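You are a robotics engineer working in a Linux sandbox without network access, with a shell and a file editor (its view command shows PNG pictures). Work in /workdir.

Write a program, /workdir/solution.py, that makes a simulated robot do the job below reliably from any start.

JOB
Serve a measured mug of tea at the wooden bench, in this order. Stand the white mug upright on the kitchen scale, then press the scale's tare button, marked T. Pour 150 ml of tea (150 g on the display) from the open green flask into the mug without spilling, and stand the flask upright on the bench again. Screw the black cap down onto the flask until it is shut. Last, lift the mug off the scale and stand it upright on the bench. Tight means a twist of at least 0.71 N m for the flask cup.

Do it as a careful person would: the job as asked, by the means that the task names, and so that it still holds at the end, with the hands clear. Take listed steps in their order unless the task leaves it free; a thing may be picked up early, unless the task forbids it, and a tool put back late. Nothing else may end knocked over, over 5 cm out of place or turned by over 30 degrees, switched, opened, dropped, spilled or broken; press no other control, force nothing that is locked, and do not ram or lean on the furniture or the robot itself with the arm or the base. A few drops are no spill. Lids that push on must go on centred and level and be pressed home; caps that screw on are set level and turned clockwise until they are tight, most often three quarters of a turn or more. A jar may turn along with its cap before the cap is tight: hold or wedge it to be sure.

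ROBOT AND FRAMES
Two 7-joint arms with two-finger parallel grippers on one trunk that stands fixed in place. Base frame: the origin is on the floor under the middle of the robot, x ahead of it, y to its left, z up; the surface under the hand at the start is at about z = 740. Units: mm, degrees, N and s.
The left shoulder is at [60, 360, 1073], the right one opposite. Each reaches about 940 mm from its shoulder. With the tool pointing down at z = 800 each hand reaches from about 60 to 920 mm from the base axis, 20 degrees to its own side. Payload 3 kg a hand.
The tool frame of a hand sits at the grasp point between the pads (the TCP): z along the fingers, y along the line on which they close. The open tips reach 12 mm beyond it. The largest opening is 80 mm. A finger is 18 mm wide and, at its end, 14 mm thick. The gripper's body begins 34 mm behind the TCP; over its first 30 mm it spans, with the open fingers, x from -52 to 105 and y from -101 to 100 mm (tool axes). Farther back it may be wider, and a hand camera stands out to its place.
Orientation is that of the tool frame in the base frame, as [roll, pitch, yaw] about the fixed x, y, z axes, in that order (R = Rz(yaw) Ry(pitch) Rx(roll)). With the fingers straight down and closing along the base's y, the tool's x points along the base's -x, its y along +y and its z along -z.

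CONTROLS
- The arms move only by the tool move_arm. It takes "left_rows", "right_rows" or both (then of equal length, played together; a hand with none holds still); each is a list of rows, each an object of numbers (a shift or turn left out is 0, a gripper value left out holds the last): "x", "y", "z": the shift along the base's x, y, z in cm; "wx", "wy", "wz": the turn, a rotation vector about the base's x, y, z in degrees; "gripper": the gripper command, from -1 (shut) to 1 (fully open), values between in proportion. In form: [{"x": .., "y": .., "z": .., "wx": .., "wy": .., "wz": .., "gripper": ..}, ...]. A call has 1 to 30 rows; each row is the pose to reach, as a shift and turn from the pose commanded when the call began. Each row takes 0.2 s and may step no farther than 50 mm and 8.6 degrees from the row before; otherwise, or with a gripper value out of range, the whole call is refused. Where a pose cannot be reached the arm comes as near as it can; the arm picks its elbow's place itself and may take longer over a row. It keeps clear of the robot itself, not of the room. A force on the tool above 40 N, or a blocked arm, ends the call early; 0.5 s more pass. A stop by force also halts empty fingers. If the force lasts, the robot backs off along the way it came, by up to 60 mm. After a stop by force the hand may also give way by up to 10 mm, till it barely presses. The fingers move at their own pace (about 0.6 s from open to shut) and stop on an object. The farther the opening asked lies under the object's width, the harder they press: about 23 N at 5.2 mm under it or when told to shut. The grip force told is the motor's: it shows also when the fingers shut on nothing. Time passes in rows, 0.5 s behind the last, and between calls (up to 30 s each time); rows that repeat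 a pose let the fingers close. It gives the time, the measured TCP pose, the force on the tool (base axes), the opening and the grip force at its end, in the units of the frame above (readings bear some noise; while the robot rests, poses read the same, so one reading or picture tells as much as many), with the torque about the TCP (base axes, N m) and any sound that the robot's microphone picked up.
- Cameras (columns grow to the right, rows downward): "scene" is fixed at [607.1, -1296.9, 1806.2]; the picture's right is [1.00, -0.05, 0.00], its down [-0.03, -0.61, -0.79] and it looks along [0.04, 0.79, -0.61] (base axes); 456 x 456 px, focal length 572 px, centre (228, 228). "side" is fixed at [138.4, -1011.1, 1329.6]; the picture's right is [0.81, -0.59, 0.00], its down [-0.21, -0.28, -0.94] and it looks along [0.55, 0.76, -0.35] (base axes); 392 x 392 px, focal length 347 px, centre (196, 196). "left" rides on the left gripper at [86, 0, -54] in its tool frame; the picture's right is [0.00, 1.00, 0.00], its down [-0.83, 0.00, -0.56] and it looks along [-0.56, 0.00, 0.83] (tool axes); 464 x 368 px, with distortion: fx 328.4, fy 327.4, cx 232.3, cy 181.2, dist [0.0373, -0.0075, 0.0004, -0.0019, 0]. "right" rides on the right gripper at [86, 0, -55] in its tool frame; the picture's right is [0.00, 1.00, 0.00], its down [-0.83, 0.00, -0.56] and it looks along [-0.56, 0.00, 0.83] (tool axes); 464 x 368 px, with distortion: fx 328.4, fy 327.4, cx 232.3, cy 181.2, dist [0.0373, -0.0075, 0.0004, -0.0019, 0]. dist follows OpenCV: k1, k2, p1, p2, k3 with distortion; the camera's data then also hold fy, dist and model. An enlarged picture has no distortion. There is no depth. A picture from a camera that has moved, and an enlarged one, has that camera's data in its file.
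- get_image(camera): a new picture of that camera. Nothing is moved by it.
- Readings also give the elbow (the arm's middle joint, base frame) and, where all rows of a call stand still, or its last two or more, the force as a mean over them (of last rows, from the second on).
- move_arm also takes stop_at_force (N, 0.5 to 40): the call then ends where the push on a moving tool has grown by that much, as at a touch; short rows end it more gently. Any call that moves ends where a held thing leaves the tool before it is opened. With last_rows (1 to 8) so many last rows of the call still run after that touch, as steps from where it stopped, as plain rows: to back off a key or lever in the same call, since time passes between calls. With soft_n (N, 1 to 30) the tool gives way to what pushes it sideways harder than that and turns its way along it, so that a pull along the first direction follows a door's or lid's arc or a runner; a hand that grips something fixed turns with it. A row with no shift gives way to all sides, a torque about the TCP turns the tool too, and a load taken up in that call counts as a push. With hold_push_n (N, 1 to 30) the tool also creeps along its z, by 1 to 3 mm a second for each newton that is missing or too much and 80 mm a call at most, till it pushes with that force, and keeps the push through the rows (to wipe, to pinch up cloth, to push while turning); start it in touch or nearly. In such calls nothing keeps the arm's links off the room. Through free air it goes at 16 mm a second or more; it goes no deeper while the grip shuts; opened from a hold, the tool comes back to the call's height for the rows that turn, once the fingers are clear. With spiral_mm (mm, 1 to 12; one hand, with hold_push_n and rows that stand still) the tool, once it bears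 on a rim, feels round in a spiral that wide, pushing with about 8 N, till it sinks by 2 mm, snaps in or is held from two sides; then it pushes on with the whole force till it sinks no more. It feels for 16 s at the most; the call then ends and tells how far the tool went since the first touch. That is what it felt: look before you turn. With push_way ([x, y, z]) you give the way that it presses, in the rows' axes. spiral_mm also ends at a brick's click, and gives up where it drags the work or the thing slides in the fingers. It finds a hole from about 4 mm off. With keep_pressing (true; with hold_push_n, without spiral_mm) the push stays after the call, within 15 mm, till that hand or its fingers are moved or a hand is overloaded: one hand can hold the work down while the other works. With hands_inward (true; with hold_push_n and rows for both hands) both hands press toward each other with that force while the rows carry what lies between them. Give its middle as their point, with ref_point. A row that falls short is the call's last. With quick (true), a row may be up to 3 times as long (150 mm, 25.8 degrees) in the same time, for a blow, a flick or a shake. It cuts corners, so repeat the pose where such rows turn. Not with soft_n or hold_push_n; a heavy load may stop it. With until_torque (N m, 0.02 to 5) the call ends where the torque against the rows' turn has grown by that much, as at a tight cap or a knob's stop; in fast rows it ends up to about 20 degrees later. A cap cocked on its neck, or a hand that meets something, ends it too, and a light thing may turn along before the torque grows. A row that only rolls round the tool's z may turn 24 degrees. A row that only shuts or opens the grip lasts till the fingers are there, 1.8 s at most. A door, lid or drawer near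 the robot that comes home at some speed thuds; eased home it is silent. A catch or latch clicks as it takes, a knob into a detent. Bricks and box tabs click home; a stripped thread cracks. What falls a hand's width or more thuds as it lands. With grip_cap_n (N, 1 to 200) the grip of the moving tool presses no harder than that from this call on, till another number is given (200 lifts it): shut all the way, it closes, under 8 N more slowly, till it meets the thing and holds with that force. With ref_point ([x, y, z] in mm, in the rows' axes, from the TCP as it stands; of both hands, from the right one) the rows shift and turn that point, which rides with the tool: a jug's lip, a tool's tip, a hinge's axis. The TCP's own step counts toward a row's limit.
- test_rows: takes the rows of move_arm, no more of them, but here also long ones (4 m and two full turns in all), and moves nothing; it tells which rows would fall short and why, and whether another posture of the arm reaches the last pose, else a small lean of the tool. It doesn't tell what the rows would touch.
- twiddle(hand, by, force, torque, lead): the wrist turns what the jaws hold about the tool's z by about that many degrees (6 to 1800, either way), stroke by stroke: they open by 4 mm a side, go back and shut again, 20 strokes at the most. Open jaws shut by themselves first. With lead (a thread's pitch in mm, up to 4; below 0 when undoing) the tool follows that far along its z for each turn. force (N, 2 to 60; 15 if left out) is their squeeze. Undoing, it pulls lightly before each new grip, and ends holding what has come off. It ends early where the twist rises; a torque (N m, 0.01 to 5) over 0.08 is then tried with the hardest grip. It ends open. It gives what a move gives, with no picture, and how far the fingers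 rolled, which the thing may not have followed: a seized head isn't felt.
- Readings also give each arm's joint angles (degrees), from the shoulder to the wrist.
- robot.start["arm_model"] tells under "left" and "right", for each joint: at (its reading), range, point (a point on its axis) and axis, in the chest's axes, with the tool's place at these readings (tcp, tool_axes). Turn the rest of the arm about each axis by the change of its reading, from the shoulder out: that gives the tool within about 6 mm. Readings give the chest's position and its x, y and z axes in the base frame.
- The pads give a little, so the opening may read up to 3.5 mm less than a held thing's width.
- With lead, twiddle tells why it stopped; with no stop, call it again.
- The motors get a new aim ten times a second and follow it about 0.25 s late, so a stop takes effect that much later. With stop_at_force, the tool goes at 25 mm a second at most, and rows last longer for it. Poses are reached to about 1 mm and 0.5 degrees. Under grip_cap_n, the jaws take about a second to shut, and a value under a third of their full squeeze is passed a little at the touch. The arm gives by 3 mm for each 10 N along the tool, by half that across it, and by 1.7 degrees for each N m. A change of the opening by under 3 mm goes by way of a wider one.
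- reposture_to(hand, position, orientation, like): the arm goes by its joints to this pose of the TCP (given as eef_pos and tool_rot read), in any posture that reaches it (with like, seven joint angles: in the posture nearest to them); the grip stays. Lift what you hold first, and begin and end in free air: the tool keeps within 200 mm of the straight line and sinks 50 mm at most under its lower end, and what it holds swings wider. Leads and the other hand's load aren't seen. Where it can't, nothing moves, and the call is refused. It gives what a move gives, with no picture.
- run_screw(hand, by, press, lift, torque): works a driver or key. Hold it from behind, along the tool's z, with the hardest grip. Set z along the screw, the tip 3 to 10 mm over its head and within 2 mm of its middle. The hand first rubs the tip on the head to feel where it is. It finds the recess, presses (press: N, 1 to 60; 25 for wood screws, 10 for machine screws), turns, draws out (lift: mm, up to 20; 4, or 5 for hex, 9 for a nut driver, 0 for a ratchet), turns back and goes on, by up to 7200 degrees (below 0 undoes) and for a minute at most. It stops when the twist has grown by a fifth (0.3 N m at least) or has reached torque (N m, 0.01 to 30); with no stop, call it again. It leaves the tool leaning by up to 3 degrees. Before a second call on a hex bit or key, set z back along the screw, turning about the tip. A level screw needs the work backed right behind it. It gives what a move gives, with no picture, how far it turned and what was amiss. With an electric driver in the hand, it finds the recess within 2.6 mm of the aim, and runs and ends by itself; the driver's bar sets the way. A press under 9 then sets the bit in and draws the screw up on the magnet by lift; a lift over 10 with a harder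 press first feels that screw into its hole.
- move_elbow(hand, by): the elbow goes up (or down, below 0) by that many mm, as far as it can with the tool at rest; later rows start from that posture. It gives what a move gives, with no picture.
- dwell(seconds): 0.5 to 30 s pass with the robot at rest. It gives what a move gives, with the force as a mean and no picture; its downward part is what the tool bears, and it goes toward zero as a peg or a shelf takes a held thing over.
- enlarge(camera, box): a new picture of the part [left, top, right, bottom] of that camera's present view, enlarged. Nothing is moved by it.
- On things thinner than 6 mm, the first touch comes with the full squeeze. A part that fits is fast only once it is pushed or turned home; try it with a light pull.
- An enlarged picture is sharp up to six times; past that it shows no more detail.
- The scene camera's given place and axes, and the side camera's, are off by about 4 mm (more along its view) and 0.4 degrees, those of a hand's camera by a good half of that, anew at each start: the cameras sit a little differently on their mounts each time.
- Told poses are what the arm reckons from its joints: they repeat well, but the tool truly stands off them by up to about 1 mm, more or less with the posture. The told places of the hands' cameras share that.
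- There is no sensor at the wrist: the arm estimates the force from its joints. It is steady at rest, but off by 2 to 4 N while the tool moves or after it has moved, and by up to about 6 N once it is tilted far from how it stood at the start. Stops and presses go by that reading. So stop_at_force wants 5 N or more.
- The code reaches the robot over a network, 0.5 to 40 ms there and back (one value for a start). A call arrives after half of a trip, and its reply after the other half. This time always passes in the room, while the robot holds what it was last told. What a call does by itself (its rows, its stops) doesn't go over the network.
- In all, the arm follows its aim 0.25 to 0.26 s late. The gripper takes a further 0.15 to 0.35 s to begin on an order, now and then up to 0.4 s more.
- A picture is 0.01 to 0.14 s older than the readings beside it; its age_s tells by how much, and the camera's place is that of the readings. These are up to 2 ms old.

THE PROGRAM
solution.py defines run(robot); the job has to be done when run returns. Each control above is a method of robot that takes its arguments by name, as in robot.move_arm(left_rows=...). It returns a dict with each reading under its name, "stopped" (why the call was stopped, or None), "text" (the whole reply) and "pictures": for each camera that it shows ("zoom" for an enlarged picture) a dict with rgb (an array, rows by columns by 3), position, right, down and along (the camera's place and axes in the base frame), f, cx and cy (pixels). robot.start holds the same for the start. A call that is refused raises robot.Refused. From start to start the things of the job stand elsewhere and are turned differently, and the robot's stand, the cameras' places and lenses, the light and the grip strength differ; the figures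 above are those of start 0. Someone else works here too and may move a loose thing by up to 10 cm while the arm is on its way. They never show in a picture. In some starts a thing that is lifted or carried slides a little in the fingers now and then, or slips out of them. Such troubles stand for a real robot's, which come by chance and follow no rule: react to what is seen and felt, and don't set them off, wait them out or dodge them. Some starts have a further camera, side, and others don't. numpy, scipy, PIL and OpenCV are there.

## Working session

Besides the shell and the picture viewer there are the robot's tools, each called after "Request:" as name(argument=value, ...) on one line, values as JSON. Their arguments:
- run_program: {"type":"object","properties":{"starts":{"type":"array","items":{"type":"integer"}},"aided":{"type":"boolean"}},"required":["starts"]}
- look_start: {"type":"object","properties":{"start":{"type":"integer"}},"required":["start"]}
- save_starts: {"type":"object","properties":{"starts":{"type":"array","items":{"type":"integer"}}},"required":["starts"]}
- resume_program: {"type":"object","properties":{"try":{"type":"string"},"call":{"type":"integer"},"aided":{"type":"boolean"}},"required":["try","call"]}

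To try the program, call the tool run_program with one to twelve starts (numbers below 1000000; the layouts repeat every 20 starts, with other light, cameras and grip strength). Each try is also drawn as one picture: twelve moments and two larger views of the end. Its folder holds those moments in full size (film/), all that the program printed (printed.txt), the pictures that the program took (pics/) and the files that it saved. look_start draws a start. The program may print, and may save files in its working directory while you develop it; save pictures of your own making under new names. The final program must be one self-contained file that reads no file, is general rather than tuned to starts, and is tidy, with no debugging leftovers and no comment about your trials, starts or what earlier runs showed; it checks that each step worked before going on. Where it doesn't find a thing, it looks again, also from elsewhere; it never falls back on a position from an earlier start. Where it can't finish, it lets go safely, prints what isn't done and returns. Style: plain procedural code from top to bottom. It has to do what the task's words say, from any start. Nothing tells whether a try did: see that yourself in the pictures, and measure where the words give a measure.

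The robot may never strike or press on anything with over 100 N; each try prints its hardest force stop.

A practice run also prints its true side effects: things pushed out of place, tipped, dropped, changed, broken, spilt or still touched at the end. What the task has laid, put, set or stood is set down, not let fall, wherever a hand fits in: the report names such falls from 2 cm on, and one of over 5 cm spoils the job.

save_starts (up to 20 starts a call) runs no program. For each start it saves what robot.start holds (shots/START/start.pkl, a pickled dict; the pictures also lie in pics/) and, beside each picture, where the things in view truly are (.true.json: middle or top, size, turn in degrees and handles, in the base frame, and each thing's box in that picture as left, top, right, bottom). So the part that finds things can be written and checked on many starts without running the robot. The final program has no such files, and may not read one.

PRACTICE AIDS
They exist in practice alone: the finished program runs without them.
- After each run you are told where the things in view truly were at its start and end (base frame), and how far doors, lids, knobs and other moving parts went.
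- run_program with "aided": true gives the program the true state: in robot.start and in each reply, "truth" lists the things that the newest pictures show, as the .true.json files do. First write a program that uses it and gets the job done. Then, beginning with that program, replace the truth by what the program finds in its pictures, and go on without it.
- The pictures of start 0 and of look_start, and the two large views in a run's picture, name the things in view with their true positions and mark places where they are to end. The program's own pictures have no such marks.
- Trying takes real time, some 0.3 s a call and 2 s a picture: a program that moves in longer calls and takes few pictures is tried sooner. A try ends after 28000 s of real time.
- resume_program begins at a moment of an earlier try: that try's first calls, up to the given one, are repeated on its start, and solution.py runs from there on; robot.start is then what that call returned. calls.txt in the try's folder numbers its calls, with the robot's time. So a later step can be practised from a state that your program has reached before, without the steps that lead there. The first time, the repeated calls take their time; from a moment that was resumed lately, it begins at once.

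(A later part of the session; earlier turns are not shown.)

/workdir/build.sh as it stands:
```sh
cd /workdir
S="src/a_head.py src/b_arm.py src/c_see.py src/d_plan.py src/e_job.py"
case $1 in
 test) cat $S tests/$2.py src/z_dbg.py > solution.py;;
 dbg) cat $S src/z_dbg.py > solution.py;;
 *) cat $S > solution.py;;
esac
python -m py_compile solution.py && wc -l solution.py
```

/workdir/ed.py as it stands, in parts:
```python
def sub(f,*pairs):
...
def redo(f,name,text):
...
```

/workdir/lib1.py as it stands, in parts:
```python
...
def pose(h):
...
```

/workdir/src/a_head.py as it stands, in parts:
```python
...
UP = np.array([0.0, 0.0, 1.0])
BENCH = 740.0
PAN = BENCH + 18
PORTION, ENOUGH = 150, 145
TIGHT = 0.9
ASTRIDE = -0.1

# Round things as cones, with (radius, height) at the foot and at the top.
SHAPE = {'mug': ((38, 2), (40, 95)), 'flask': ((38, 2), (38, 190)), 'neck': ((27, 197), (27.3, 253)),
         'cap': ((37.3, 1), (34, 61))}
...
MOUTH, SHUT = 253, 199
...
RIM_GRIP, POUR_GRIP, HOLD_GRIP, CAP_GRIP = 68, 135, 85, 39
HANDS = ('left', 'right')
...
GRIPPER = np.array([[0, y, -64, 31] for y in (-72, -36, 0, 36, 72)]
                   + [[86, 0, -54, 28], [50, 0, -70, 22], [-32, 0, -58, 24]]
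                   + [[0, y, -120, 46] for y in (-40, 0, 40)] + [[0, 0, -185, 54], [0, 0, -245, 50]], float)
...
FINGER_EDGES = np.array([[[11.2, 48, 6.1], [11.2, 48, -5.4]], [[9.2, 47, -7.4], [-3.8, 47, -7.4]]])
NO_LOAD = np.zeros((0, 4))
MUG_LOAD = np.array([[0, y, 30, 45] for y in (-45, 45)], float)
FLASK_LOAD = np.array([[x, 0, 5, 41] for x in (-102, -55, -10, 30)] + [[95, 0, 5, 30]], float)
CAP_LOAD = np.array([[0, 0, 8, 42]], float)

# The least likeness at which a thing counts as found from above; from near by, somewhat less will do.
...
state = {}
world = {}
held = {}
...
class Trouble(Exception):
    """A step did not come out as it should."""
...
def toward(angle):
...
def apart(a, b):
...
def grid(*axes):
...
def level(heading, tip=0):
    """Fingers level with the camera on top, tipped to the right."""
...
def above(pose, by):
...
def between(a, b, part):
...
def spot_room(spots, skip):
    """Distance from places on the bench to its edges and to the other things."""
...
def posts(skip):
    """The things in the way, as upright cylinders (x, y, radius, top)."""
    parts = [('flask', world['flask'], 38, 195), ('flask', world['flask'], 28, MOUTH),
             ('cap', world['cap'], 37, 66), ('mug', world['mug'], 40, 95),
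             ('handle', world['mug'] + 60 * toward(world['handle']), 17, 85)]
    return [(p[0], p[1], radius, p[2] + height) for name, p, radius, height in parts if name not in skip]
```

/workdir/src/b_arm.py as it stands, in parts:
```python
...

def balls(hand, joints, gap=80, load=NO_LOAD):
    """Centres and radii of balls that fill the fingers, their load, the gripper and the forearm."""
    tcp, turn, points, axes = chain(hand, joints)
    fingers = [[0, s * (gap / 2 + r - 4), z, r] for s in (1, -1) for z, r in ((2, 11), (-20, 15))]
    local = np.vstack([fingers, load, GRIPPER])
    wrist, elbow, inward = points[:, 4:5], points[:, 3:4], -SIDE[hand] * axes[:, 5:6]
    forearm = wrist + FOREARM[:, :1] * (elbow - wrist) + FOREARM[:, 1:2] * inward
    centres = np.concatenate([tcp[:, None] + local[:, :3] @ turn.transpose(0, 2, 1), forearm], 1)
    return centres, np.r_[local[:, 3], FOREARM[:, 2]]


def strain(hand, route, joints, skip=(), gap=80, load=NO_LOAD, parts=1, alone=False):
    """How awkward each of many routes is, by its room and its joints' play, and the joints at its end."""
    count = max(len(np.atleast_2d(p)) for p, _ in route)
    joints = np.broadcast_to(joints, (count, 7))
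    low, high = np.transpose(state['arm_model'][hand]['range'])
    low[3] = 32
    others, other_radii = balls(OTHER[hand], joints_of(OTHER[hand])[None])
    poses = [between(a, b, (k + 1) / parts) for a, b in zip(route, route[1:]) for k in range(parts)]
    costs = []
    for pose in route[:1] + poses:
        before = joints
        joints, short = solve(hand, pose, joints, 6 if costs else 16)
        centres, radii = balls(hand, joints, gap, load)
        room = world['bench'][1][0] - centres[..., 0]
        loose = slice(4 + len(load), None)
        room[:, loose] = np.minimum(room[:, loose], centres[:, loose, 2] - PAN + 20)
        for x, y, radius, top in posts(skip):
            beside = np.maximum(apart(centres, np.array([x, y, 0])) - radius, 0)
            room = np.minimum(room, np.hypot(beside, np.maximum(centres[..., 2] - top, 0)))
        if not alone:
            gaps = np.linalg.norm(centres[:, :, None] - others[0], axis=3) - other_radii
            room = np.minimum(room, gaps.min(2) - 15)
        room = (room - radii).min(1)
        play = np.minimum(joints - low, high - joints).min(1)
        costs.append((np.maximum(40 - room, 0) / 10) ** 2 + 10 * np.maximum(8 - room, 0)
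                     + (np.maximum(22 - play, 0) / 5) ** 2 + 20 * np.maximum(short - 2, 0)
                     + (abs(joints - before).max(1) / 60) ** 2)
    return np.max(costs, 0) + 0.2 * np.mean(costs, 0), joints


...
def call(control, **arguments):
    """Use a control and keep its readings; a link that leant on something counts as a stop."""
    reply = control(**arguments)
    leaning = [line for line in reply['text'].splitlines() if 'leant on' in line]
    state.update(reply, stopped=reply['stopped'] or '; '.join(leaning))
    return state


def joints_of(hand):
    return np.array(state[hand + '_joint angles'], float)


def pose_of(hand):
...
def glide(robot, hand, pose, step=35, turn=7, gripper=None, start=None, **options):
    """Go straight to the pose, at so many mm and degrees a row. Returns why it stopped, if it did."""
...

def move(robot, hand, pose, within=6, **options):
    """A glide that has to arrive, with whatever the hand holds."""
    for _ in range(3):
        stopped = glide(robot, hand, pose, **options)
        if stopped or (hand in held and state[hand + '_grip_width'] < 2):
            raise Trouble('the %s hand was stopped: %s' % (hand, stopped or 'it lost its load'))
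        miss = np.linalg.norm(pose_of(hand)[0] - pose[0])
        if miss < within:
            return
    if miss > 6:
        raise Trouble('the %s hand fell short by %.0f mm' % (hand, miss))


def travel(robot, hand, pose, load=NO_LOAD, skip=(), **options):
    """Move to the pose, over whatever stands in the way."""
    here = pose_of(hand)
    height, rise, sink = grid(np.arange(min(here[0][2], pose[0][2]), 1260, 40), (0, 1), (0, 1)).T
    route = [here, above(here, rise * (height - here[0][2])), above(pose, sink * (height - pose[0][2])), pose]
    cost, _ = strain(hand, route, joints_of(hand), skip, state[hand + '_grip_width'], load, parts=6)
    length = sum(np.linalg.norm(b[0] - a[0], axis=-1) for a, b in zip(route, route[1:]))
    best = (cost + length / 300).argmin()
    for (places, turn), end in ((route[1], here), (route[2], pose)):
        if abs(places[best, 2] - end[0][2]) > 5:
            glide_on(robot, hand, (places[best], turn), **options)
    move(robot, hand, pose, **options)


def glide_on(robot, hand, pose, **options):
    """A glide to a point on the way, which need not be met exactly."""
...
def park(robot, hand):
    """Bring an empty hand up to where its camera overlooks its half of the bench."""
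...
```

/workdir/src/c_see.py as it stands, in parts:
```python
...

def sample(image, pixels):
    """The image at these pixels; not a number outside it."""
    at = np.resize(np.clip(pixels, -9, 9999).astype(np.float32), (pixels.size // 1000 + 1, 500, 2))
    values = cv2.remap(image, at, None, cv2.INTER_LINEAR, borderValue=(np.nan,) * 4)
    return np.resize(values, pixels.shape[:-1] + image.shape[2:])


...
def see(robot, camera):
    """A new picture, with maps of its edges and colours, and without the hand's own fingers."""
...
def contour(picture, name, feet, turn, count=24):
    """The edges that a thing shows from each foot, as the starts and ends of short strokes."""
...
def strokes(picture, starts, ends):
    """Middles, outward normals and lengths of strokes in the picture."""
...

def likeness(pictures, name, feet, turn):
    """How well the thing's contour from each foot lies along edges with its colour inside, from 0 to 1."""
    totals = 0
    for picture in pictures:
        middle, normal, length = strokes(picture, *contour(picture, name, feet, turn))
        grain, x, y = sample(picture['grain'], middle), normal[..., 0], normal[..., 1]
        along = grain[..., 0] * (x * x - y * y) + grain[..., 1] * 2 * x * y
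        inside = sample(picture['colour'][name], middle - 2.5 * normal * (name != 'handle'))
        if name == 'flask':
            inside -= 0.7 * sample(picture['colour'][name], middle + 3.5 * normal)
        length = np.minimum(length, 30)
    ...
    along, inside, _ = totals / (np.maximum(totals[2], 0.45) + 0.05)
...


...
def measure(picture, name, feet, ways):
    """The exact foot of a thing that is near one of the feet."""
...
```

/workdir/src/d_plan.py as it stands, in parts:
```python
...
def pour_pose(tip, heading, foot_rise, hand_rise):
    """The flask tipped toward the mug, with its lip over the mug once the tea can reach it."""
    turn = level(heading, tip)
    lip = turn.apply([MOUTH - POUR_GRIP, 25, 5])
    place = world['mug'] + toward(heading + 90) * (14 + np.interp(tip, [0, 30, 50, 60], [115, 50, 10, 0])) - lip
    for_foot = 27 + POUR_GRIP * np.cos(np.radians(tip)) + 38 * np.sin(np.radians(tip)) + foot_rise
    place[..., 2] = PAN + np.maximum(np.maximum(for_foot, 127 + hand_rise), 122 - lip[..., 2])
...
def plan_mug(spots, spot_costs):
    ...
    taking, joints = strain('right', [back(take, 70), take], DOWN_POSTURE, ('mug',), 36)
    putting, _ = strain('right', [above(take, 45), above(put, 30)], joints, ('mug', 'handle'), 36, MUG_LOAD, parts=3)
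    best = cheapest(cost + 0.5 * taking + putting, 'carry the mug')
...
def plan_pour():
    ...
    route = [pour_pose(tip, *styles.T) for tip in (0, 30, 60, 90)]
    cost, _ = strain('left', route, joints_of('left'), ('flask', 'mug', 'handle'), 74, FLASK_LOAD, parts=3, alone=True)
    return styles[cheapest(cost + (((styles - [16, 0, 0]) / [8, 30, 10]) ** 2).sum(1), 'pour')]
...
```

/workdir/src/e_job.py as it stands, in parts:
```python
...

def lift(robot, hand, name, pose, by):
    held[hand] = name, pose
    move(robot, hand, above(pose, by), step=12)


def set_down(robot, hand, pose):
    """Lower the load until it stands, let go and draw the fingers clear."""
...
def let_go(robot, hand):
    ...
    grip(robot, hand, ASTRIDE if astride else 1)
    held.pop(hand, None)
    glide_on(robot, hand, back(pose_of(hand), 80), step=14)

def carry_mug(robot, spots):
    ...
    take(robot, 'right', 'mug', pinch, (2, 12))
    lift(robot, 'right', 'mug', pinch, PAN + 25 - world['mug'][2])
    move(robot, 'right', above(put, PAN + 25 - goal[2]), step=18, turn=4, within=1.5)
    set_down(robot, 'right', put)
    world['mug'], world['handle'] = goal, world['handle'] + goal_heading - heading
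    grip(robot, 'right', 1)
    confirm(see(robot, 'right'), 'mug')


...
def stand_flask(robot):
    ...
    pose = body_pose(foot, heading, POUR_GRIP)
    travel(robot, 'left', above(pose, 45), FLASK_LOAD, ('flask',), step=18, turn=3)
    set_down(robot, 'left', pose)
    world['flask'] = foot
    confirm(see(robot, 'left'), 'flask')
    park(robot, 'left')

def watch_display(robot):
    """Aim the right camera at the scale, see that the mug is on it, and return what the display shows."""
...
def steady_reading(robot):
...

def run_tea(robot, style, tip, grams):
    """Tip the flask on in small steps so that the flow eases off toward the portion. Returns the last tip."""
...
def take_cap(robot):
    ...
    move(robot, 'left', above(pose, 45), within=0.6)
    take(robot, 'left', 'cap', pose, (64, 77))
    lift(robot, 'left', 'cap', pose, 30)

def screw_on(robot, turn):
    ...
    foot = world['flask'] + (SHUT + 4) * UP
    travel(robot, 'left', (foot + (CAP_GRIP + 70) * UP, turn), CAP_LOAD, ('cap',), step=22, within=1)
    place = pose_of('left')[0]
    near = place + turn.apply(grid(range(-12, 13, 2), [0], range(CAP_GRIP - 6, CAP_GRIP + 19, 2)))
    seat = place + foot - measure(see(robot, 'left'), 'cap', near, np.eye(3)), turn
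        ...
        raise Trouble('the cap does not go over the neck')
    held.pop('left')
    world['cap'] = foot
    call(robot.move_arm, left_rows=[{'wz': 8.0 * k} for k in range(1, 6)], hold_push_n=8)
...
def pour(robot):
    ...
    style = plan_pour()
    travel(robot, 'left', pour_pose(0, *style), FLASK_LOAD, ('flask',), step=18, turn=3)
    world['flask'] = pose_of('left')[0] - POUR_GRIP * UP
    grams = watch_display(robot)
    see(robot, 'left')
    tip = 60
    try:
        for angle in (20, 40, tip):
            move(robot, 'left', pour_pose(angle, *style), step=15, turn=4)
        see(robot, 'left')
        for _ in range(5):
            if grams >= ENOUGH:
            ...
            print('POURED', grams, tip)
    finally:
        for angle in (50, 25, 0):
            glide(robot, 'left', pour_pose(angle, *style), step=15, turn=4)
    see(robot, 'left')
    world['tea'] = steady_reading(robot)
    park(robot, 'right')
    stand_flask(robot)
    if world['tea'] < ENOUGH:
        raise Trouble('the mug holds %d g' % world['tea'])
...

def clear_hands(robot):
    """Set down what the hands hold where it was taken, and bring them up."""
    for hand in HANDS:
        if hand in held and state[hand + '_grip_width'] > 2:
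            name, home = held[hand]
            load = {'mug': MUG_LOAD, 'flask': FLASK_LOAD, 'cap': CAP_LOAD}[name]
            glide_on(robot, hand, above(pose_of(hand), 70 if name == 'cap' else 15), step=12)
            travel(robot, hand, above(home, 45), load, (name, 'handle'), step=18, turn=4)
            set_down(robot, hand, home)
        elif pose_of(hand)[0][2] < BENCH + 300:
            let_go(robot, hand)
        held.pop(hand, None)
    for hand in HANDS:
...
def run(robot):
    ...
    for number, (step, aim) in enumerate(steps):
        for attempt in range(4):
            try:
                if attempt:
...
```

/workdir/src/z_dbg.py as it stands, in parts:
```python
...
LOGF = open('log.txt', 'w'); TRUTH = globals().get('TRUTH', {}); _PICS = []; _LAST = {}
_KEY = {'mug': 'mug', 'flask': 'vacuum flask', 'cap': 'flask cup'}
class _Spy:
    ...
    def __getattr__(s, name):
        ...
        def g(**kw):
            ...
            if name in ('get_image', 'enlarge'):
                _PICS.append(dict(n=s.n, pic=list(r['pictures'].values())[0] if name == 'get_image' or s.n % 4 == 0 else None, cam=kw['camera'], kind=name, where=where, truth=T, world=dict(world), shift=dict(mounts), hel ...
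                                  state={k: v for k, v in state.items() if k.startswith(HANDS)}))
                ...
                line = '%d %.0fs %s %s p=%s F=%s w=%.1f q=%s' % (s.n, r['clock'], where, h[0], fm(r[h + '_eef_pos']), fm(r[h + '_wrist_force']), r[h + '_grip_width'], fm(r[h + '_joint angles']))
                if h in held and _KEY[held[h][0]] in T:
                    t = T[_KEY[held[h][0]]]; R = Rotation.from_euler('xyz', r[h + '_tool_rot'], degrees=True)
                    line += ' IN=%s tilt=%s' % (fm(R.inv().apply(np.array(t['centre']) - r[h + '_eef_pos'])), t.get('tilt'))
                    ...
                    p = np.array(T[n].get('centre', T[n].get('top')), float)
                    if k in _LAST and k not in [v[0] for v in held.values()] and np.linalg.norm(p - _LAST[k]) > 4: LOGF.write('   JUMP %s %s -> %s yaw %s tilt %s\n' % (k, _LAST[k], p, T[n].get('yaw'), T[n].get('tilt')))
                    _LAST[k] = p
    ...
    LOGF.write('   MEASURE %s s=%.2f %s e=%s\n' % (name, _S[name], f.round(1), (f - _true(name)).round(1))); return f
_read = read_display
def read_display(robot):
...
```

```bash
cd /workdir && cp -r src src_bak1 && cat > p1.py <<'E'
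from ed import *
sub('a_head.py',
'''NO_LOAD = np.zeros((0, 4))
MUG_LOAD = np.array([[0, y, 30, 45] for y in (-45, 45)], float)
FLASK_LOAD = np.array([[x, 0, 5, 41] for x in (-102, -55, -10, 30)] + [[95, 0, 5, 30]], float)
CAP_LOAD = np.array([[0, 0, 8, 42]], float)
''','''# Held things as balls in the tool frame.
LOAD = {None: np.zeros((0, 4)), 'mug': [[0, -45, 30, 45], [0, 45, 30, 45]], 'cap': [[0, 0, 8, 42]],
        'flask': [[x, 0, 5, 41] for x in (-102, -55, -10, 30)] + [[95, 0, 5, 30]]}
''',
'''TIGHT = 0.9
ASTRIDE = -0.1
''','''TIGHT = 0.9
# The gripper command for fingers astride the mug's wall, and the squeeze for carrying the light cap.
ASTRIDE, GENTLE = -0.1, 10
''',
"""('handle', world['mug'] + 60 * toward(world['handle']), 17, 85)]
    return [(p[0], p[1], radius, p[2] + height) for name, p, radius, height in parts if name not in skip]
""","""('handle', world['mug'] + 60 * toward(world['handle']), 17, 85)]
    return [(p[0], p[1], radius, p[2] + height) for name, p, radius, height in parts if name not in skip]


def load_of(hand):
    return held['name'] if held.get('hand') == hand else None
""")
sub('b_arm.py',
'def balls(hand, joints, gap=80, load=NO_LOAD):','def balls(hand, joints, gap=80, load=None):',
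'np.vstack([fingers, load, GRIPPER])','np.vstack([fingers, LOAD[load], GRIPPER])',
'gap=80, load=NO_LOAD, parts=1','gap=80, load=None, parts=1',
'slice(4 + len(load), None)','slice(4 + len(LOAD[load]), None)',
"""    state.update(reply, stopped=reply['stopped'] or '; '.join(leaning))
    return state
""","""    state.update(reply, stopped=reply['stopped'] or '; '.join(leaning))
    if held and ('left the tool' in state['stopped'] or state[held['hand'] + '_grip_width'] < 2):
        name = held['name']
        held.clear()
        raise Trouble('the %s has slipped out of the fingers' % name)
    return state
""",
"""    \"\"\"Use a control and keep its readings; a link that leant on something counts as a stop.\"\"\"""",
"""    \"\"\"Use a control and keep its readings. A link that leant on something counts as a stop.\"\"\"""",
'''def travel(robot, hand, pose, load=NO_LOAD, skip=(), **options):
    """Move to the pose, over whatever stands in the way."""
    here = pose_of(hand)
''','''def travel(robot, hand, pose, **options):
    """Move to the pose, over whatever stands in the way."""
    here, load = pose_of(hand), load_of(hand)
    skip = ('mug', 'handle') if load == 'mug' else (load,)
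''')
redo('b_arm.py','move','''
def move(robot, hand, pose, within=6, **options):
    """A glide that has to arrive."""
    for _ in range(3):
        glide_on(robot, hand, pose, **options)
        miss = np.linalg.norm(pose_of(hand)[0] - pose[0])
        if miss < within:
            return
    if miss > 6:
        raise Trouble('the %s hand fell short by %.0f mm' % (hand, miss))
''')
redo('b_arm.py','grip','''
def grip(robot, hand, command, squeeze=200):
    call(robot.move_arm, **{hand + '_rows': [{'gripper': command}] * 3}, grip_cap_n=squeeze)
    return state[hand + '_grip_width']
''')
sub('c_see.py',
'''def likeness(pictures''','''def alignment(picture, middle, normal):
    """From 1 where an edge in the picture runs along a stroke to -1 where one crosses it."""
    grain, x, y = sample(picture['grain'], middle), normal[..., 0], normal[..., 1]
    return grain[..., 0] * (x * x - y * y) + grain[..., 1] * 2 * x * y


def likeness(pictures''',
'''        grain, x, y = sample(picture['grain'], middle), normal[..., 0], normal[..., 1]
        along = grain[..., 0] * (x * x - y * y) + grain[..., 1] * 2 * x * y
''','''        along = alignment(picture, middle, normal)
''',
'''def sample(image''','''def reframe(picture, now, then):
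    """The picture as if its camera had been carried along from one pose to another."""
    turn = then[1] * now[1].inv()
    axes = {key: turn.apply(picture[key]) for key in ('right', 'down', 'along')}
    return dict(picture, position=then[0] + turn.apply(picture['position'] - now[0]), **axes)


def sample(image''')
redo('c_see.py','confirm','''
def locate(picture, name):
    """Measure a standing thing from near by. Returns how far it is from where it was thought to be."""
    thing = 'flask' if name == 'neck' else name
    before = world[thing]
    world[thing] = measure(picture, name, before + grid(*[range(-104, 105, 2)] * 2, [0]), np.eye(3)[:2])
    return apart(before, world[thing])


def confirm(picture, name):
    """Measure a standing thing; if it has been moved, the step has to begin anew."""
    moved = locate(picture, name)
    if moved > 18:
        raise Trouble('the %s has moved by %.0f mm' % (name, moved))


def check_load(robot):
    """See how far the held thing has slid down in the fingers; more than a little calls for a new grip."""
    hand, name = held['hand'], held['name']
    picture = reframe(see(robot, hand), pose_of(hand), held['home'])
    side = held['home'][1].apply([0, 1, 0])
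    offsets = grid(np.arange(-3, 56, 1.5), range(-3, 4), np.arange(-4.5, 5, 1.5))
    feet = held['foot'] + offsets @ [-UP, side, np.cross(side, UP)]
    parts = [contour(picture, part, feet, 0) for part in (('flask', 'neck') if name == 'flask' else (name,))]
    middle, normal, length = strokes(picture, *(np.hstack(ends) for ends in zip(*parts)))
    inside, outside = (sample(picture['colour'][name], middle + by * normal) for by in (-8, 8))
    along = alignment(picture, middle, normal)
    length = np.minimum(length, 40) * np.isfinite(along)
    scores = np.nansum(length * (along + 1.5 * (inside - outside)), 1) / (length.sum(1) + 800)
    scores -= 0.002 * (offsets[:, 1:] ** 2).sum(1)
    held['slide'] = max(offsets[scores.argmax(), 0], 0) if scores.max() > 0.15 else 40
    if held['slide'] > 13:
        raise Trouble('the %s has slid in the fingers' % name)
''')
sub('d_plan.py',
'''    turn = level(heading, tip)
    lip = turn.apply([MOUTH - POUR_GRIP, 25, 5])
''','''    turn, height = level(heading, tip), POUR_GRIP + held['slide']
    lip = turn.apply([MOUTH - height, 25, 5])
''',
'[115, 50, 10, 0]','[140, 55, 10, 0]',
'27 + POUR_GRIP * np.cos','27 + height * np.cos',
"36, MUG_LOAD, parts=3)","36, 'mug', parts=3)",
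"74, FLASK_LOAD, parts=3","74, 'flask', parts=3")
redo('e_job.py','take','''
def take(robot, hand, name, pose, widths, squeeze=200):
    """Ease the open fingers round the thing and shut them; the opening tells whether it is there."""
    if glide(robot, hand, pose, step=5, stop_at_force=8) and np.linalg.norm(pose_of(hand)[0] - pose[0]) > 4:
        raise Trouble('the fingers met the %s on their way in' % name)
    width = grip(robot, hand, -1, squeeze)
    if not widths[0] < width < widths[1]:
        raise Trouble('the grip on the %s is %.0f mm wide' % (name, width))
''')
redo('e_job.py','lift','''
def lift(robot, hand, name, pose, by):
    held.update(hand=hand, name=name, home=pose, foot=world[name], slide=0)
    move(robot, hand, above(pose, by), step=12)
    check_load(robot)
''')
redo('e_job.py','set_down','''
def set_down(robot, pose, foot):
    """Lower the held thing until it stands, let go and draw the fingers clear."""
    hand, height = held['hand'], np.inf
    while height - pose_of(hand)[0][2] > 4 and pose_of(hand)[0][2] > pose[0][2] + 3:
        height = pose_of(hand)[0][2]
        if not glide(robot, hand, above(pose, -10), step=3, stop_at_force=6):
            raise Trouble('nothing bears the ' + held['name'])
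    world[held['name']] = foot
    held.clear()
    let_go(robot, hand)


def put_away(robot):
    """Stand the held thing right below the hand or, where there is no room, where it was taken."""
    hand, name, home, foot = (held[key] for key in ('hand', 'name', 'home', 'foot'))
    place, turn = pose_of(hand)
    below = place + (turn * home[1].inv()).apply(foot - home[0])
    if below[2] < BENCH + 70 and spot_room(below[None], (name, 'handle')) > 38:
        set_down(robot, above((place, turn), BENCH - below[2]), np.r_[below[:2], BENCH])
        return
    glide_on(robot, hand, above((place, turn), 70 if name == 'cap' else held['slide'] + 10), step=12)
    travel(robot, hand, above(home, held['slide'] + 35), step=18, turn=4)
    set_down(robot, home, foot)
''')
sub('e_job.py',
"    held.pop(hand, None)\n    glide_on(robot, hand, back","    glide_on(robot, hand, back",
"""    lift(robot, 'right', 'mug', pinch, PAN + 25 - world['mug'][2])
    move(robot, 'right', above(put, PAN + 25 - goal[2]), step=18, turn=4, within=1.5)
    set_down(robot, 'right', put)
    world['mug'], world['handle'] = goal, world['handle'] + goal_heading - heading
    grip(robot, 'right', 1)
    confirm(see(robot, 'right'), 'mug')
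""","""    rise, legs = PAN + 18 - world['mug'][2], int(apart(goal, world['mug']) / 90) + 1
    start, end = above(pinch, rise), above(put, PAN + 18 - goal[2])
    lift(robot, 'right', 'mug', pinch, rise)
    for leg in range(legs):
        move(robot, 'right', above(between(start, end, (leg + 1) / legs), held['slide']), step=18, turn=4)
        check_load(robot)
    set_down(robot, put, goal)
    world['handle'] += goal_heading - heading
    grip(robot, 'right', 1)
    confirm(see(robot, 'right'), 'mug')
""",
"""    travel(robot, 'left', above(pose, 45), FLASK_LOAD, ('flask',), step=18, turn=3)
    set_down(robot, 'left', pose)
    world['flask'] = foot
    confirm(see(robot, 'left'), 'flask')
""","""    travel(robot, 'left', above(pose, 45 + held['slide']), step=18, turn=3)
    set_down(robot, pose, foot)
    locate(see(robot, 'left'), 'flask')
""",
"take(robot, 'left', 'cap', pose, (64, 77))\n    lift","take(robot, 'left', 'cap', pose, (64, 77), GENTLE)\n    lift",
"""turn), CAP_LOAD, ('cap',), step=22, within=1)
    place = pose_of('left')[0]
""","""turn), step=22, within=1)
    grip(robot, 'left', -1)
    check_load(robot)
    place = pose_of('left')[0]
""",
"range(CAP_GRIP - 6, CAP_GRIP + 19, 2)","range(CAP_GRIP - 6, CAP_GRIP + 21, 2)",
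"    held.pop('left')\n","    held.clear()\n",
"""    travel(robot, 'left', pour_pose(0, *style), FLASK_LOAD, ('flask',), step=18, turn=3)
    world['flask'] = pose_of('left')[0] - POUR_GRIP * UP
    grams = watch_display(robot)
    see(robot, 'left')
""","""    travel(robot, 'left', pour_pose(0, *style), step=18, turn=3)
    world['flask'] = pose_of('left')[0] - POUR_GRIP * UP
    check_load(robot)
    grams = watch_display(robot)
""",
"""        for angle in (20, 40, tip):
            move(robot, 'left', pour_pose(angle, *style), step=15, turn=4)
        see(robot, 'left')
""","""        for angle in (20, 40, tip):
            move(robot, 'left', pour_pose(angle, *style), step=15, turn=4)
            check_load(robot)
""",
"""    finally:
        for angle in (50, 25, 0):
            glide(robot, 'left', pour_pose(angle, *style), step=15, turn=4)
    see(robot, 'left')
    world['tea'] = steady_reading(robot)
    park(robot, 'right')
""","""    finally:
        for angle in (50, 25, 0):
            if held and angle < tip_of_flask():
                glide(robot, 'left', pour_pose(angle, *style), step=15, turn=4)
    world['tea'] = steady_reading(robot)
    check_load(robot)
    park(robot, 'right')
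""",
"def run_tea(","""def tip_of_flask():
    return np.degrees(np.arccos(np.clip(pose_of('left')[1].apply([1, 0, 0])[2], -1, 1)))


def run_tea(""",
"for attempt in range(4):\n            try:","for attempt in range(6):\n            try:")
redo('e_job.py','clear_hands','''
def clear_hands(robot):
    """Set down what is held, draw the fingers away from whatever they are at, and bring the hands up."""
    if held:
        put_away(robot)
    for hand in HANDS:
        place = pose_of(hand)[0]
        if place[2] < BENCH + 300 and any(apart(place, world[name]) < 70 for name in SHAPE if name in world):
            let_go(robot, hand)
    for hand in HANDS:
        park(robot, hand)
''')
sub('z_dbg.py',"held=list(held),","held=[held['hand']] if held else [], load=dict(held),",
"if h in held and _KEY[held[h][0]] in T:\n                    t = T[_KEY[held[h][0]]]","if load_of(h) and _KEY[load_of(h)] in T:\n                    t = T[_KEY[load_of(h)]]",
"k not in [v[0] for v in held.values()]","k != held.get('name')",
"_read = read_display","""_check = check_load; _see = see
def check_load(robot):
    g = {}
    def tr(frame, event, arg):
        if frame.f_code is not _check.__code__: return None
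        def loc(frame, event, arg):
            if 'scores' in frame.f_locals: g.update(frame.f_locals)
            return loc
        return loc
    _sys.settrace(tr)
    try: _check(robot)
    finally:
        _sys.settrace(None)
        if g: LOGF.write('   LOAD %s s=%.2f %s\\n' % (g['name'], g['scores'].max(), g['offsets'][g['scores'].argmax()]))
_read = read_display""")
E
python p1.py && sh build.sh dbg && cat sim.py | head -60
```

```text
1216 solution.py
import sys,pickle,time,numpy as np
src=''.join(open('/workdir/src/'+f).read() for f in('a_head.py','b_arm.py','d_plan.py'))
exec(src)
from lay import layout
S0=pickle.load(open('/workdir/shots/0/start.pkl','rb'))
LOG=[]
_ch=cheapest
def cheapest(cost,what):
    LOG.append(cost.min()); return cost.argmin()
def setq(h,q):
    p,R,_,_=chain(h,q[None]); state[h+'_joint angles']=q; state[h+'_eef_pos']=p[0]
    import warnings
    with warnings.catch_warnings():
        warnings.simplefilter('ignore'); state[h+'_tool_rot']=Rotation.from_matrix(R[0]).as_euler('xyz',degrees=True)
TR=[]
def goto(h,pose,seed=None):
    if seed is not None: setq(h,solve(h,pose,seed[None],40)[0][0]); return
    a=pose_of(h); q=joints_of(h)[None]
    for k in range(1,11): q,e=solve(h,between(a,pose,k/10),q,5)
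    setq(h,q[0])
def trav(h,pose,load=NO_LOAD,skip=()):
    here=pose_of(h)
    height, rise, sink = grid(np.arange(min(here[0][2], pose[0][2]), 1260, 40), (0, 1), (0, 1)).T
    route = [here, above(here, rise * (height - here[0][2])), above(pose, sink * (height - pose[0][2])), pose]
    cost, q = strain(h, route, joints_of(h), skip, 80, load, parts=6)
    length = sum(np.linalg.norm(b[0] - a[0], axis=-1) for a, b in zip(route, route[1:]))
    b=(cost + length / 300).argmin(); TR.append(cost[b]); setq(h,q[b])
def random_layout(r):
    while 1:
        b=np.array([r.choice([540,690,740,740,790,790]),r.choice([-100,-50,0,50])])
        pan=np.array([r.uniform(max(600,b[0]-135),min(915,b[0]+200)),r.uniform(-210,0)])
        f=np.array([r.uniform(max(460,b[0]-240),min(910,b[0]+160)),r.uniform(-45,400)]); cap=b+[-120,300]
        m=np.array([r.uniform(max(495,b[0]-235),min(810,b[0]+170)),r.uniform(-490,-125)])
        ds=lambda p:np.linalg.norm(np.maximum(abs(p-pan+[18,0])-[110,85],0))
        if ds(f)>55 and np.linalg.norm(f-cap)>100 and ds(m)>85 and np.linalg.norm(f-m)>200 and ds(cap)>60 and np.linalg.norm(pan)<920:
            return dict(bench=b,pan=pan,mug=m,handle=r.uniform(-180,180),flask=f,cap=cap)
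def trial(L):
    state.update(S0); LOG.clear(); TR.clear(); z=lambda p,h=BENCH:np.r_[p,h].astype(float)
    world.update({'scale':z(L['pan'],PAN),'scale turn':0,'mug':z(L['mug']),'handle':L['handle'],'flask':z(L['flask']),'cap':z(L['cap']),'bench':(L['bench']-[280,580],L['bench']+[280,580])})
    for h in HANDS: goto(h,lookout(h),DOWN_POSTURE)
    h1,sd,ln,goal,h2=plan_mug(*pan_spots()); o=['mug %d/%d/%d/%d/%d'%(h1,sd,ln,apart(goal,world['scale']),h2)]
    trav('right',back(rim_pose(world['mug'],h1,sd,ln),70))
    world['mug']=goal; world['handle']+=h2-h1; goto('right',back(rim_pose(goal,h2,sd,ln),60),DOWN_POSTURE)
    hh,ll=plan_press(); o.append('T %d/%d'%(hh,ll)); trav('right',above(button_pose(hh,ll),60)); trav('right',plan_watch(0)); trav('right',lookout('right'))
    g=plan_body_grip('left',POUR_GRIP); o.append('g %d'%(g-bearing(world['flask']-shoulder('left'))))
    goto('left',ready('left'),LEVEL_POSTURE); P=body_pose(world['flask'],g,POUR_GRIP); trav('left',back(P,95)); goto('left',above(P,45))
    sty=plan_pour(); o.append('p %d/%d/%d'%tuple(sty)); trav('left',pour_pose(0,*sty),FLASK_LOAD,('flask',)); world['flask']=world['flask']*0+[pose_of('left')[0][0],pose_of('left')[0][1],785]
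    trav('right',plan_watch(0)); m=999
    for t in(30,60,90):
        goto('left',pour_pose(t,*sty)); a,ra=balls('left',joints_of('left')[None],74,FLASK_LOAD); b,rb=balls('right',joints_of('right')[None])
        m=min(m,(np.linalg.norm(a[0][:,None]-b[0],axis=2)-ra[:,None]-rb).min())
    o.append('gap %d'%m); goto('left',pour_pose(0,*sty)); trav('right',lookout('right'))
    S,hs=plan_stand(); o.append('S %d,%d/%d'%(S[0],S[1],hs)); P=body_pose(S,hs,POUR_GRIP); trav('left',above(P,35),FLASK_LOAD,('flask',)); world['flask']=S
    goto('left',back(P,80)); trav('left',ready('left')); goto('left',lookout('left'),DOWN_POSTURE)
    g=plan_body_grip('right',HOLD_GRIP); o.append('h %d'%g); goto('right',ready('right'),LEVEL_POSTURE); P=body_pose(S,g,HOLD_GRIP); trav('right',back(P,95)); goto('right',P)
    c=plan_cap(); o.append('c %d'%c); trav('left',(world['cap']+120*UP,tool(c))); trav('left',(S+330*UP,tool(bearing(S-shoulder('left')))),CAP_LOAD,('cap',))
    world['cap']=S+200*UP; trav('left',lookout('left')); goto('right',back(P,80)); trav('right',ready('right')); goto('right',lookout('right'),DOWN_POSTURE)
    h1,sd,ln,goal,h2=plan_mug(*bench_spots()); o.append('off %d/%d/%d/%d,%d/%d'%(h1,sd,ln,goal[0],goal[1],h2))
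    return ' '.join(o),np.array(LOG),np.array(TR)
if __name__=='__main__':
```

```bash
cd /workdir && sed -i "s/load=NO_LOAD/load=None/; s/FLASK_LOAD/'flask'/g; s/CAP_LOAD/'cap'/g; s/state.update(S0); LOG/state.update(S0); held['slide']=0; LOG/; s/rim_pose(world\['mug'\],h1,sd,ln),70/rim_pose(world['mug'],h1,sd,ln),95/" sim.py && tail -12 sim.py && timeout 550 python sim.py 2>&1 | cut -c1-260
```

```text
    c=plan_cap(); o.append('c %d'%c); trav('left',(world['cap']+120*UP,tool(c))); trav('left',(S+330*UP,tool(bearing(S-shoulder('left')))),'cap',('cap',))
    world['cap']=S+200*UP; trav('left',lookout('left')); goto('right',back(P,80)); trav('right',ready('right')); goto('right',lookout('right'),DOWN_POSTURE)
    h1,sd,ln,goal,h2=plan_mug(*bench_spots()); o.append('off %d/%d/%d/%d,%d/%d'%(h1,sd,ln,goal[0],goal[1],h2))
    return ' '.join(o),np.array(LOG),np.array(TR)
if __name__=='__main__':
    a,b=int(sys.argv[1]),int(sys.argv[2]); lim=float(sys.argv[3]) if len(sys.argv)>3 else -1
    for s in range(a,b):
        L=layout(s) if s<20 else random_layout(np.random.default_rng(s)); t=time.time()
        o,c,tr=trial(L)
        if max(c.max(),tr.max())>lim:
            print(s,o,'|',' '.join('%.0f'%v for v in c),'|',' '.join('%.0f'%v for v in tr),'| %.1fs'%(time.time()-t))
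            if lim>0: print('    ',{k:(np.round(v).astype(int).tolist()) for k,v in L.items()})
Traceback (most recent call last):
  File "/workdir/sim.py", line 61, in <module>
    a,b=int(sys.argv[1]),int(sys.argv[2]); lim=float(sys.argv[3]) if len(sys.argv)>3 else -1
            ~~~~~~~~^^^
IndexError: list index out of range
```

```bash
cd /workdir && export OMP_NUM_THREADS=1; (timeout 550 python sim.py 0 10 > o1.txt 2>&1 & timeout 550 python sim.py 10 20 > o2.txt 2>&1; wait); cat o1.txt o2.txt | cut -c1-230
```

```text
0 mug -7/1/10/0/55 T 0/10 g 40 p 18/0/0 gap 70 S 540,100/21 h 3 c -6 off 65/1/10/760,-240/9 | 3 1 0 0 0 0 7 1 1 5 | 0 3 0 0 0 0 0 0 0 0 1 0 2 0 1 | 7.3s
1 mug 30/-1/36/12/4 T 60/18 g 40 p 18/0/0 gap 95 S 600,100/9 h 0 c -5 off 0/-1/36/760,-280/6 | 10 2 0 0 0 0 4 1 0 9 | 0 2 0 0 0 0 0 0 0 0 1 0 2 0 1 | 7.6s
2 mug -44/1/10/0/25 T 60/10 g 40 p 18/0/0 gap 80 S 540,80/19 h 2 c -11 off -14/1/0/640,-320/3 | 2 2 2 0 0 2 12 1 1 3 | 0 3 1 1 0 0 1 1 0 0 1 0 2 0 1 | 7.0s
3 mug 0/1/28/0/62 T 60/18 g 40 p 18/0/0 gap 99 S 600,40/4 h -3 c -10 off 37/1/28/760,-320/3 | 8 2 1 0 0 1 4 1 0 8 | 0 2 0 0 0 0 0 0 0 0 1 0 2 0 1 | 7.4s
4 mug 31/-1/10/0/-27 T 60/10 g 35 p 18/0/0 gap 98 S 600,80/7 h 0 c -5 off -22/-1/10/760,-320/3 | 3 1 1 1 0 1 2 1 0 4 | 0 3 0 0 0 0 0 0 0 0 1 0 2 0 1 | 7.1s
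5 mug 40/-1/0/0/14 T 0/10 g 50 p 18/0/0 gap 99 S 560,40/2 h -1 c -11 off 14/-1/0/760,-400/-3 | 1 1 1 1 1 1 3 1 1 3 | 0 4 0 0 1 0 0 0 0 0 1 0 2 0 1 | 6.9s
6 mug 78/-1/0/0/-12 T 60/10 g 40 p 18/0/0 gap 94 S 440,-20/5 h -3 c -53 off -22/-1/0/680,-400/-3 | 3 1 1 0 0 1 6 1 3 4 | 0 4 0 0 0 0 0 0 0 0 1 1 2 0 1 | 7.5s
7 mug -8/-1/0/0/-14 T 0/10 g 40 p 18/0/0 gap 67 S 540,160/27 h 7 c -1 off -29/-1/0/680,-240/10 | 2 1 0 0 0 0 8 1 1 4 | 0 4 0 0 0 0 0 0 0 0 1 0 2 0 1 | 6.8s
8 mug -50/1/0/0/33 T 0/10 g 40 p 18/0/0 gap 92 S 560,80/5 h 1 c -6 off 18/1/0/760,-320/3 | 1 1 1 0 0 1 2 1 1 3 | 0 4 0 0 0 0 0 0 0 0 1 0 2 0 1 | 7.5s
9 mug -26/-1/0/0/21 T 60/10 g 40 p 18/0/0 gap 85 S 580,60/5 h -1 c -10 off 21/-1/0/720,-320/3 | 1 1 1 0 0 1 9 1 0 3 | 0 4 0 0 0 0 0 0 0 0 1 0 2 0 1 | 7.2s
10 mug 13/1/0/0/68 T 0/10 g 40 p 18/0/0 gap 79 S 560,120/24 h 3 c -1 off 63/1/0/760,-280/6 | 2 1 0 0 0 0 3 1 1 4 | 0 4 0 0 0 0 0 0 0 0 1 0 2 0 1 | 7.6s
11 mug -42/-1/0/0/-19 T 60/10 g 65 p 18/0/0 gap 75 S 540,100/21 h 3 c -6 off -14/-1/0/720,-280/6 | 2 1 0 3 0 0 6 1 1 4 | 0 4 0 0 0 1 0 0 0 0 1 0 2 0 1 | 7.0s
12 mug 44/1/36/11/53 T 0/18 g 40 p 18/0/0 gap 77 S 540,120/23 h 4 c -1 off 43/1/36/760,-240/9 | 13 2 0 0 0 0 3 1 1 12 | 0 2 0 0 0 0 0 0 0 0 1 0 2 0 1 | 7.7s
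13 mug 16/-1/0/0/23 T 60/10 g 50 p 18/0/0 gap 79 S 520,120/22 h 6 c -1 off 23/-1/0/760,-280/6 | 1 1 0 1 0 0 3 1 1 3 | 0 4 0 0 0 0 0 0 0 0 1 0 2 0 1 | 8.1s
14 mug 13/-1/0/0/24 T 60/10 g 55 p 18/0/0 gap 81 S 540,80/19 h 2 c -11 off 24/-1/0/640,-320/3 | 1 1 1 1 0 1 10 1 1 3 | 0 4 0 0 0 0 0 0 0 0 1 0 2 0 1 | 6.8s
15 mug 9/-1/0/0/11 T 0/10 g 40 p 18/0/0 gap 99 S 660,40/6 h -6 c -6 off 31/1/0/760,-440/-6 | 1 1 1 0 0 1 2 1 1 3 | 0 4 0 0 0 0 0 0 0 0 1 0 2 0 1 | 8.0s
16 mug -34/1/0/0/14 T 0/10 g 45 p 18/0/0 gap 68 S 500,160/25 h 9 c -1 off 9/1/0/720,-240/10 | 1 3 0 0 0 0 5 1 1 3 | 0 4 2 0 0 0 0 0 0 0 1 0 2 0 1 | 7.6s
17 mug 35/-1/0/0/25 T 60/10 g 40 p 18/0/0 gap 76 S 580,120/10 h 2 c -5 off 25/-1/0/720,-280/6 | 1 1 0 0 0 0 8 1 1 3 | 0 4 0 0 0 0 0 0 0 0 1 0 2 0 1 | 7.0s
18 mug -22/1/10/0/32 T 0/10 g 40 p 18/0/0 gap 99 S 680,100/12 h -3 c 0 off 17/1/10/760,-360/0 | 2 1 1 0 1 1 2 1 0 4 | 0 3 0 0 0 0 0 0 0 0 1 0 2 0 1 | 7.3s
19 mug -17/1/10/0/26 T 60/10 g 60 p 18/0/0 gap 75 S 440,80/13 h 9 c 5 off 6/1/10/680,-280/7 | 1 1 0 4 0 0 5 1 6 3 | 0 3 0 0 1 0 0 0 0 1 1 5 5 0 1 | 7.6s
```

```bash
cd /workdir; sh build.sh dbg
```

```text
1216 solution.py
```

Request:
run_program(starts=[31,36,40,41,47,43], aided=true)

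```text
start 31: the program ran to its end; ended at 300 s after 263 calls; force stops 0; side effects: none; picture: runs/019_start31/film.png
truly, at the start (base frame, mm): mug middle [668.0, -366.0, 787.0], turned 116.0 degrees; kitchen scale pan top [712.0, -50.0, 758.0], turned -90.0 degrees; kitchen scale tare button middle [608.0, -105.0, 759.0], slid to -0.0 (shut 0.0, open 2.0); vacuum flask middle [722.0, 329.0, 866.0], turned -33.0 degrees; side bench top [740.0, 0.0, 740.0], turned 90.0 degrees; flask cup middle [620.0, 300.0, 773.0], turned 90.0 degrees
truly, at the end (base frame, mm): mug middle [705.0, -274.0, 787.0], turned 156.0 degrees; kitchen scale pan top [712.0, -50.0, 758.0], turned -90.0 degrees; kitchen scale tare button middle [608.0, -105.0, 759.0], slid to -0.0 (shut 0.0, open 2.0); vacuum flask middle [537.0, 98.0, 866.0], turned -64.0 degrees; side bench top [740.0, 0.0, 740.0], turned 90.0 degrees; flask cup middle [537.0, 98.0, 972.0], turned 79.0 degrees
truly, parts that move: kitchen scale tare button slides from 0 (shut) to 2 (open) mm: -0 at the start, -0 to 1.5 on the way, -0 at the end
POURED 154 82.85585205415208
CAP [ -1.94370118  -0.60436855 199.23389907]
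Done: 154 g of tea served, flask shut.

start 36: the program ran to its end; ended at 303 s after 263 calls; force stops 0; side effects: none; picture: runs/019_start36/film.png
truly, at the start (base frame, mm): mug middle [736.0, -316.0, 787.0], turned -61.0 degrees; kitchen scale pan top [686.0, 0.0, 758.0], turned -90.0 degrees; kitchen scale tare button middle [582.0, -55.0, 759.0], slid to -0.0 (shut 0.0, open 2.0); vacuum flask middle [466.0, 37.0, 866.0], turned 100.0 degrees; side bench top [690.0, 50.0, 740.0], turned 90.0 degrees; flask cup middle [570.0, 350.0, 773.0], turned 90.0 degrees
truly, at the end (base frame, mm): mug middle [738.0, -242.0, 787.0], turned -13.0 degrees; kitchen scale pan top [686.0, 0.0, 758.0], turned -90.0 degrees; kitchen scale tare button middle [582.0, -55.0, 759.0], slid to -0.0 (shut 0.0, open 2.0); vacuum flask middle [506.0, 161.0, 866.0], turned 138.0 degrees; side bench top [690.0, 50.0, 740.0], turned 90.0 degrees; flask cup middle [506.0, 161.0, 972.0], turned 84.0 degrees
truly, parts that move: kitchen scale tare button slides from 0 (shut) to 2 (open) mm: -0 at the start, -0 to 1.4 on the way, -0 at the end
POURED 154 83.28901298108603
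CAP [  4.3502352    0.53398136 199.54473655]
Done: 154 g of tea served, flask shut.

start 40: the program ran to its end; ended at 295 s after 262 calls; force stops 0; side effects: none; picture: runs/019_start40/film.png
truly, at the start (base frame, mm): mug middle [518.0, -269.0, 787.0], turned -147.0 degrees; kitchen scale pan top [798.0, -2.0, 758.0], turned -90.0 degrees; kitchen scale tare button middle [694.0, -57.0, 759.0], slid to -0.0 (shut 0.0, open 2.0); vacuum flask middle [779.0, 238.0, 866.0], turned 141.0 degrees; side bench top [740.0, 0.0, 740.0], turned 90.0 degrees
truly, at the end (base frame, mm): mug middle [743.0, -238.0, 787.0], turned 164.0 degrees; kitchen scale pan top [798.0, -2.0, 758.0], turned -90.0 degrees; kitchen scale tare button middle [694.0, -57.0, 759.0], slid to -0.0 (shut 0.0, open 2.0); vacuum flask middle [542.0, 100.0, 866.0], turned 145.0 degrees; side bench top [740.0, 0.0, 740.0], turned 90.0 degrees; flask cup middle [542.0, 100.0, 972.0], turned 87.0 degrees
truly, parts that move: kitchen scale tare button slides from 0 (shut) to 2 (open) mm: -0 at the start, -0 to 1.5 on the way, -0 at the end
POURED 149 84.07485508455689
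CAP [  1.6113219    0.54372681 199.69938675]
Done: 149 g of tea served, flask shut.

start 41: the program ran to its end; ended at 325 s after 278 calls; force stops 0; side effects: none; picture: runs/019_start41/film.png
truly, at the start (base frame, mm): mug middle [697.0, -223.0, 787.0], turned 100.0 degrees; kitchen scale pan top [913.0, -50.0, 758.0], turned -90.0 degrees; kitchen scale tare button middle [809.0, -105.0, 759.0], slid to -0.0 (shut 0.0, open 2.0); vacuum flask middle [688.0, 105.0, 866.0], turned 50.0 degrees; side bench top [790.0, 0.0, 740.0], turned 90.0 degrees; flask cup middle [670.0, 300.0, 773.0], turned 90.0 degrees
truly, at the end (base frame, mm): mug middle [757.0, -264.0, 787.0], turned 100.0 degrees; kitchen scale pan top [913.0, -50.0, 758.0], turned -90.0 degrees; kitchen scale tare button middle [809.0, -105.0, 759.0], slid to -0.0 (shut 0.0, open 2.0); vacuum flask middle [598.0, 99.0, 866.0], turned 59.0 degrees; side bench top [790.0, 0.0, 740.0], turned 90.0 degrees; flask cup middle [598.0, 99.0, 972.0], turned 89.0 degrees
truly, parts that move: kitchen scale tare button slides from 0 (shut) to 2 (open) mm: -0 at the start, -0 to 1.5 on the way, -0 at the end
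While trying to stand the mug on the scale: the mug has moved by 61 mm.
POURED 150 83.83202898587284
CAP [-2.51062837e+00  6.08684712e-02  1.99032865e+02]
Done: 150 g of tea served, flask shut.

start 47: the program ran to its end; ended at 290 s after 261 calls; force stops 0; side effects: none; picture: runs/019_start47/film.png
truly, at the start (base frame, mm): mug middle [513.0, -250.0, 787.0], turned 135.0 degrees; kitchen scale pan top [667.0, 0.0, 758.0], turned -90.0 degrees; kitchen scale tare button middle [563.0, -55.0, 759.0], slid to -0.0 (shut 0.0, open 2.0); vacuum flask middle [574.0, 157.0, 866.0], turned -19.0 degrees; side bench top [740.0, 50.0, 740.0], turned 90.0 degrees; flask cup middle [620.0, 350.0, 773.0], turned 90.0 degrees
truly, at the end (base frame, mm): mug middle [661.0, -238.0, 787.0], turned 166.0 degrees; kitchen scale pan top [667.0, 0.0, 758.0], turned -90.0 degrees; kitchen scale tare button middle [563.0, -55.0, 759.0], slid to -0.0 (shut 0.0, open 2.0); vacuum flask middle [540.0, 183.0, 866.0], turned -1.0 degrees; side bench top [740.0, 50.0, 740.0], turned 90.0 degrees; flask cup middle [540.0, 183.0, 972.0], turned 77.0 degrees
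truly, parts that move: kitchen scale tare button slides from 0 (shut) to 2 (open) mm: -0 at the start, -0 to 1.5 on the way, -0 at the end
POURED 149 83.34278220002052
CAP [  0.27650479  -0.4735051  199.0513333 ]
Done: 149 g of tea served, flask shut.

start 43: the program ran to its end; ended at 296 s after 258 calls; force stops 0; side effects: none; picture: runs/019_start43/film.png
truly, at the start (base frame, mm): mug middle [793.0, -385.0, 787.0], turned -132.0 degrees; kitchen scale pan top [904.0, -100.0, 758.0], turned -90.0 degrees; kitchen scale tare button middle [800.0, -155.0, 759.0], slid to -0.0 (shut 0.0, open 2.0); vacuum flask middle [689.0, -26.0, 866.0], turned -163.0 degrees; side bench top [790.0, -50.0, 740.0], turned 90.0 degrees; flask cup middle [670.0, 250.0, 773.0], turned 90.0 degrees
truly, at the end (base frame, mm): mug middle [755.0, -334.0, 787.0], turned -103.0 degrees; kitchen scale pan top [904.0, -100.0, 758.0], turned -90.0 degrees; kitchen scale tare button middle [800.0, -155.0, 759.0], slid to -0.0 (shut 0.0, open 2.0); vacuum flask middle [599.0, 62.0, 866.0], turned -140.0 degrees; side bench top [790.0, -50.0, 740.0], turned 90.0 degrees; flask cup middle [599.0, 62.0, 972.0], turned 102.0 degrees
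truly, parts that move: kitchen scale tare button slides from 0 (shut) to 2 (open) mm: -0 at the start, -0 to 1.5 on the way, -0 at the end
POURED 152 83.4282248731161
CAP [ -0.92446493  -0.71763694 199.92651549]
Done: 152 g of tea served, flask shut.
```

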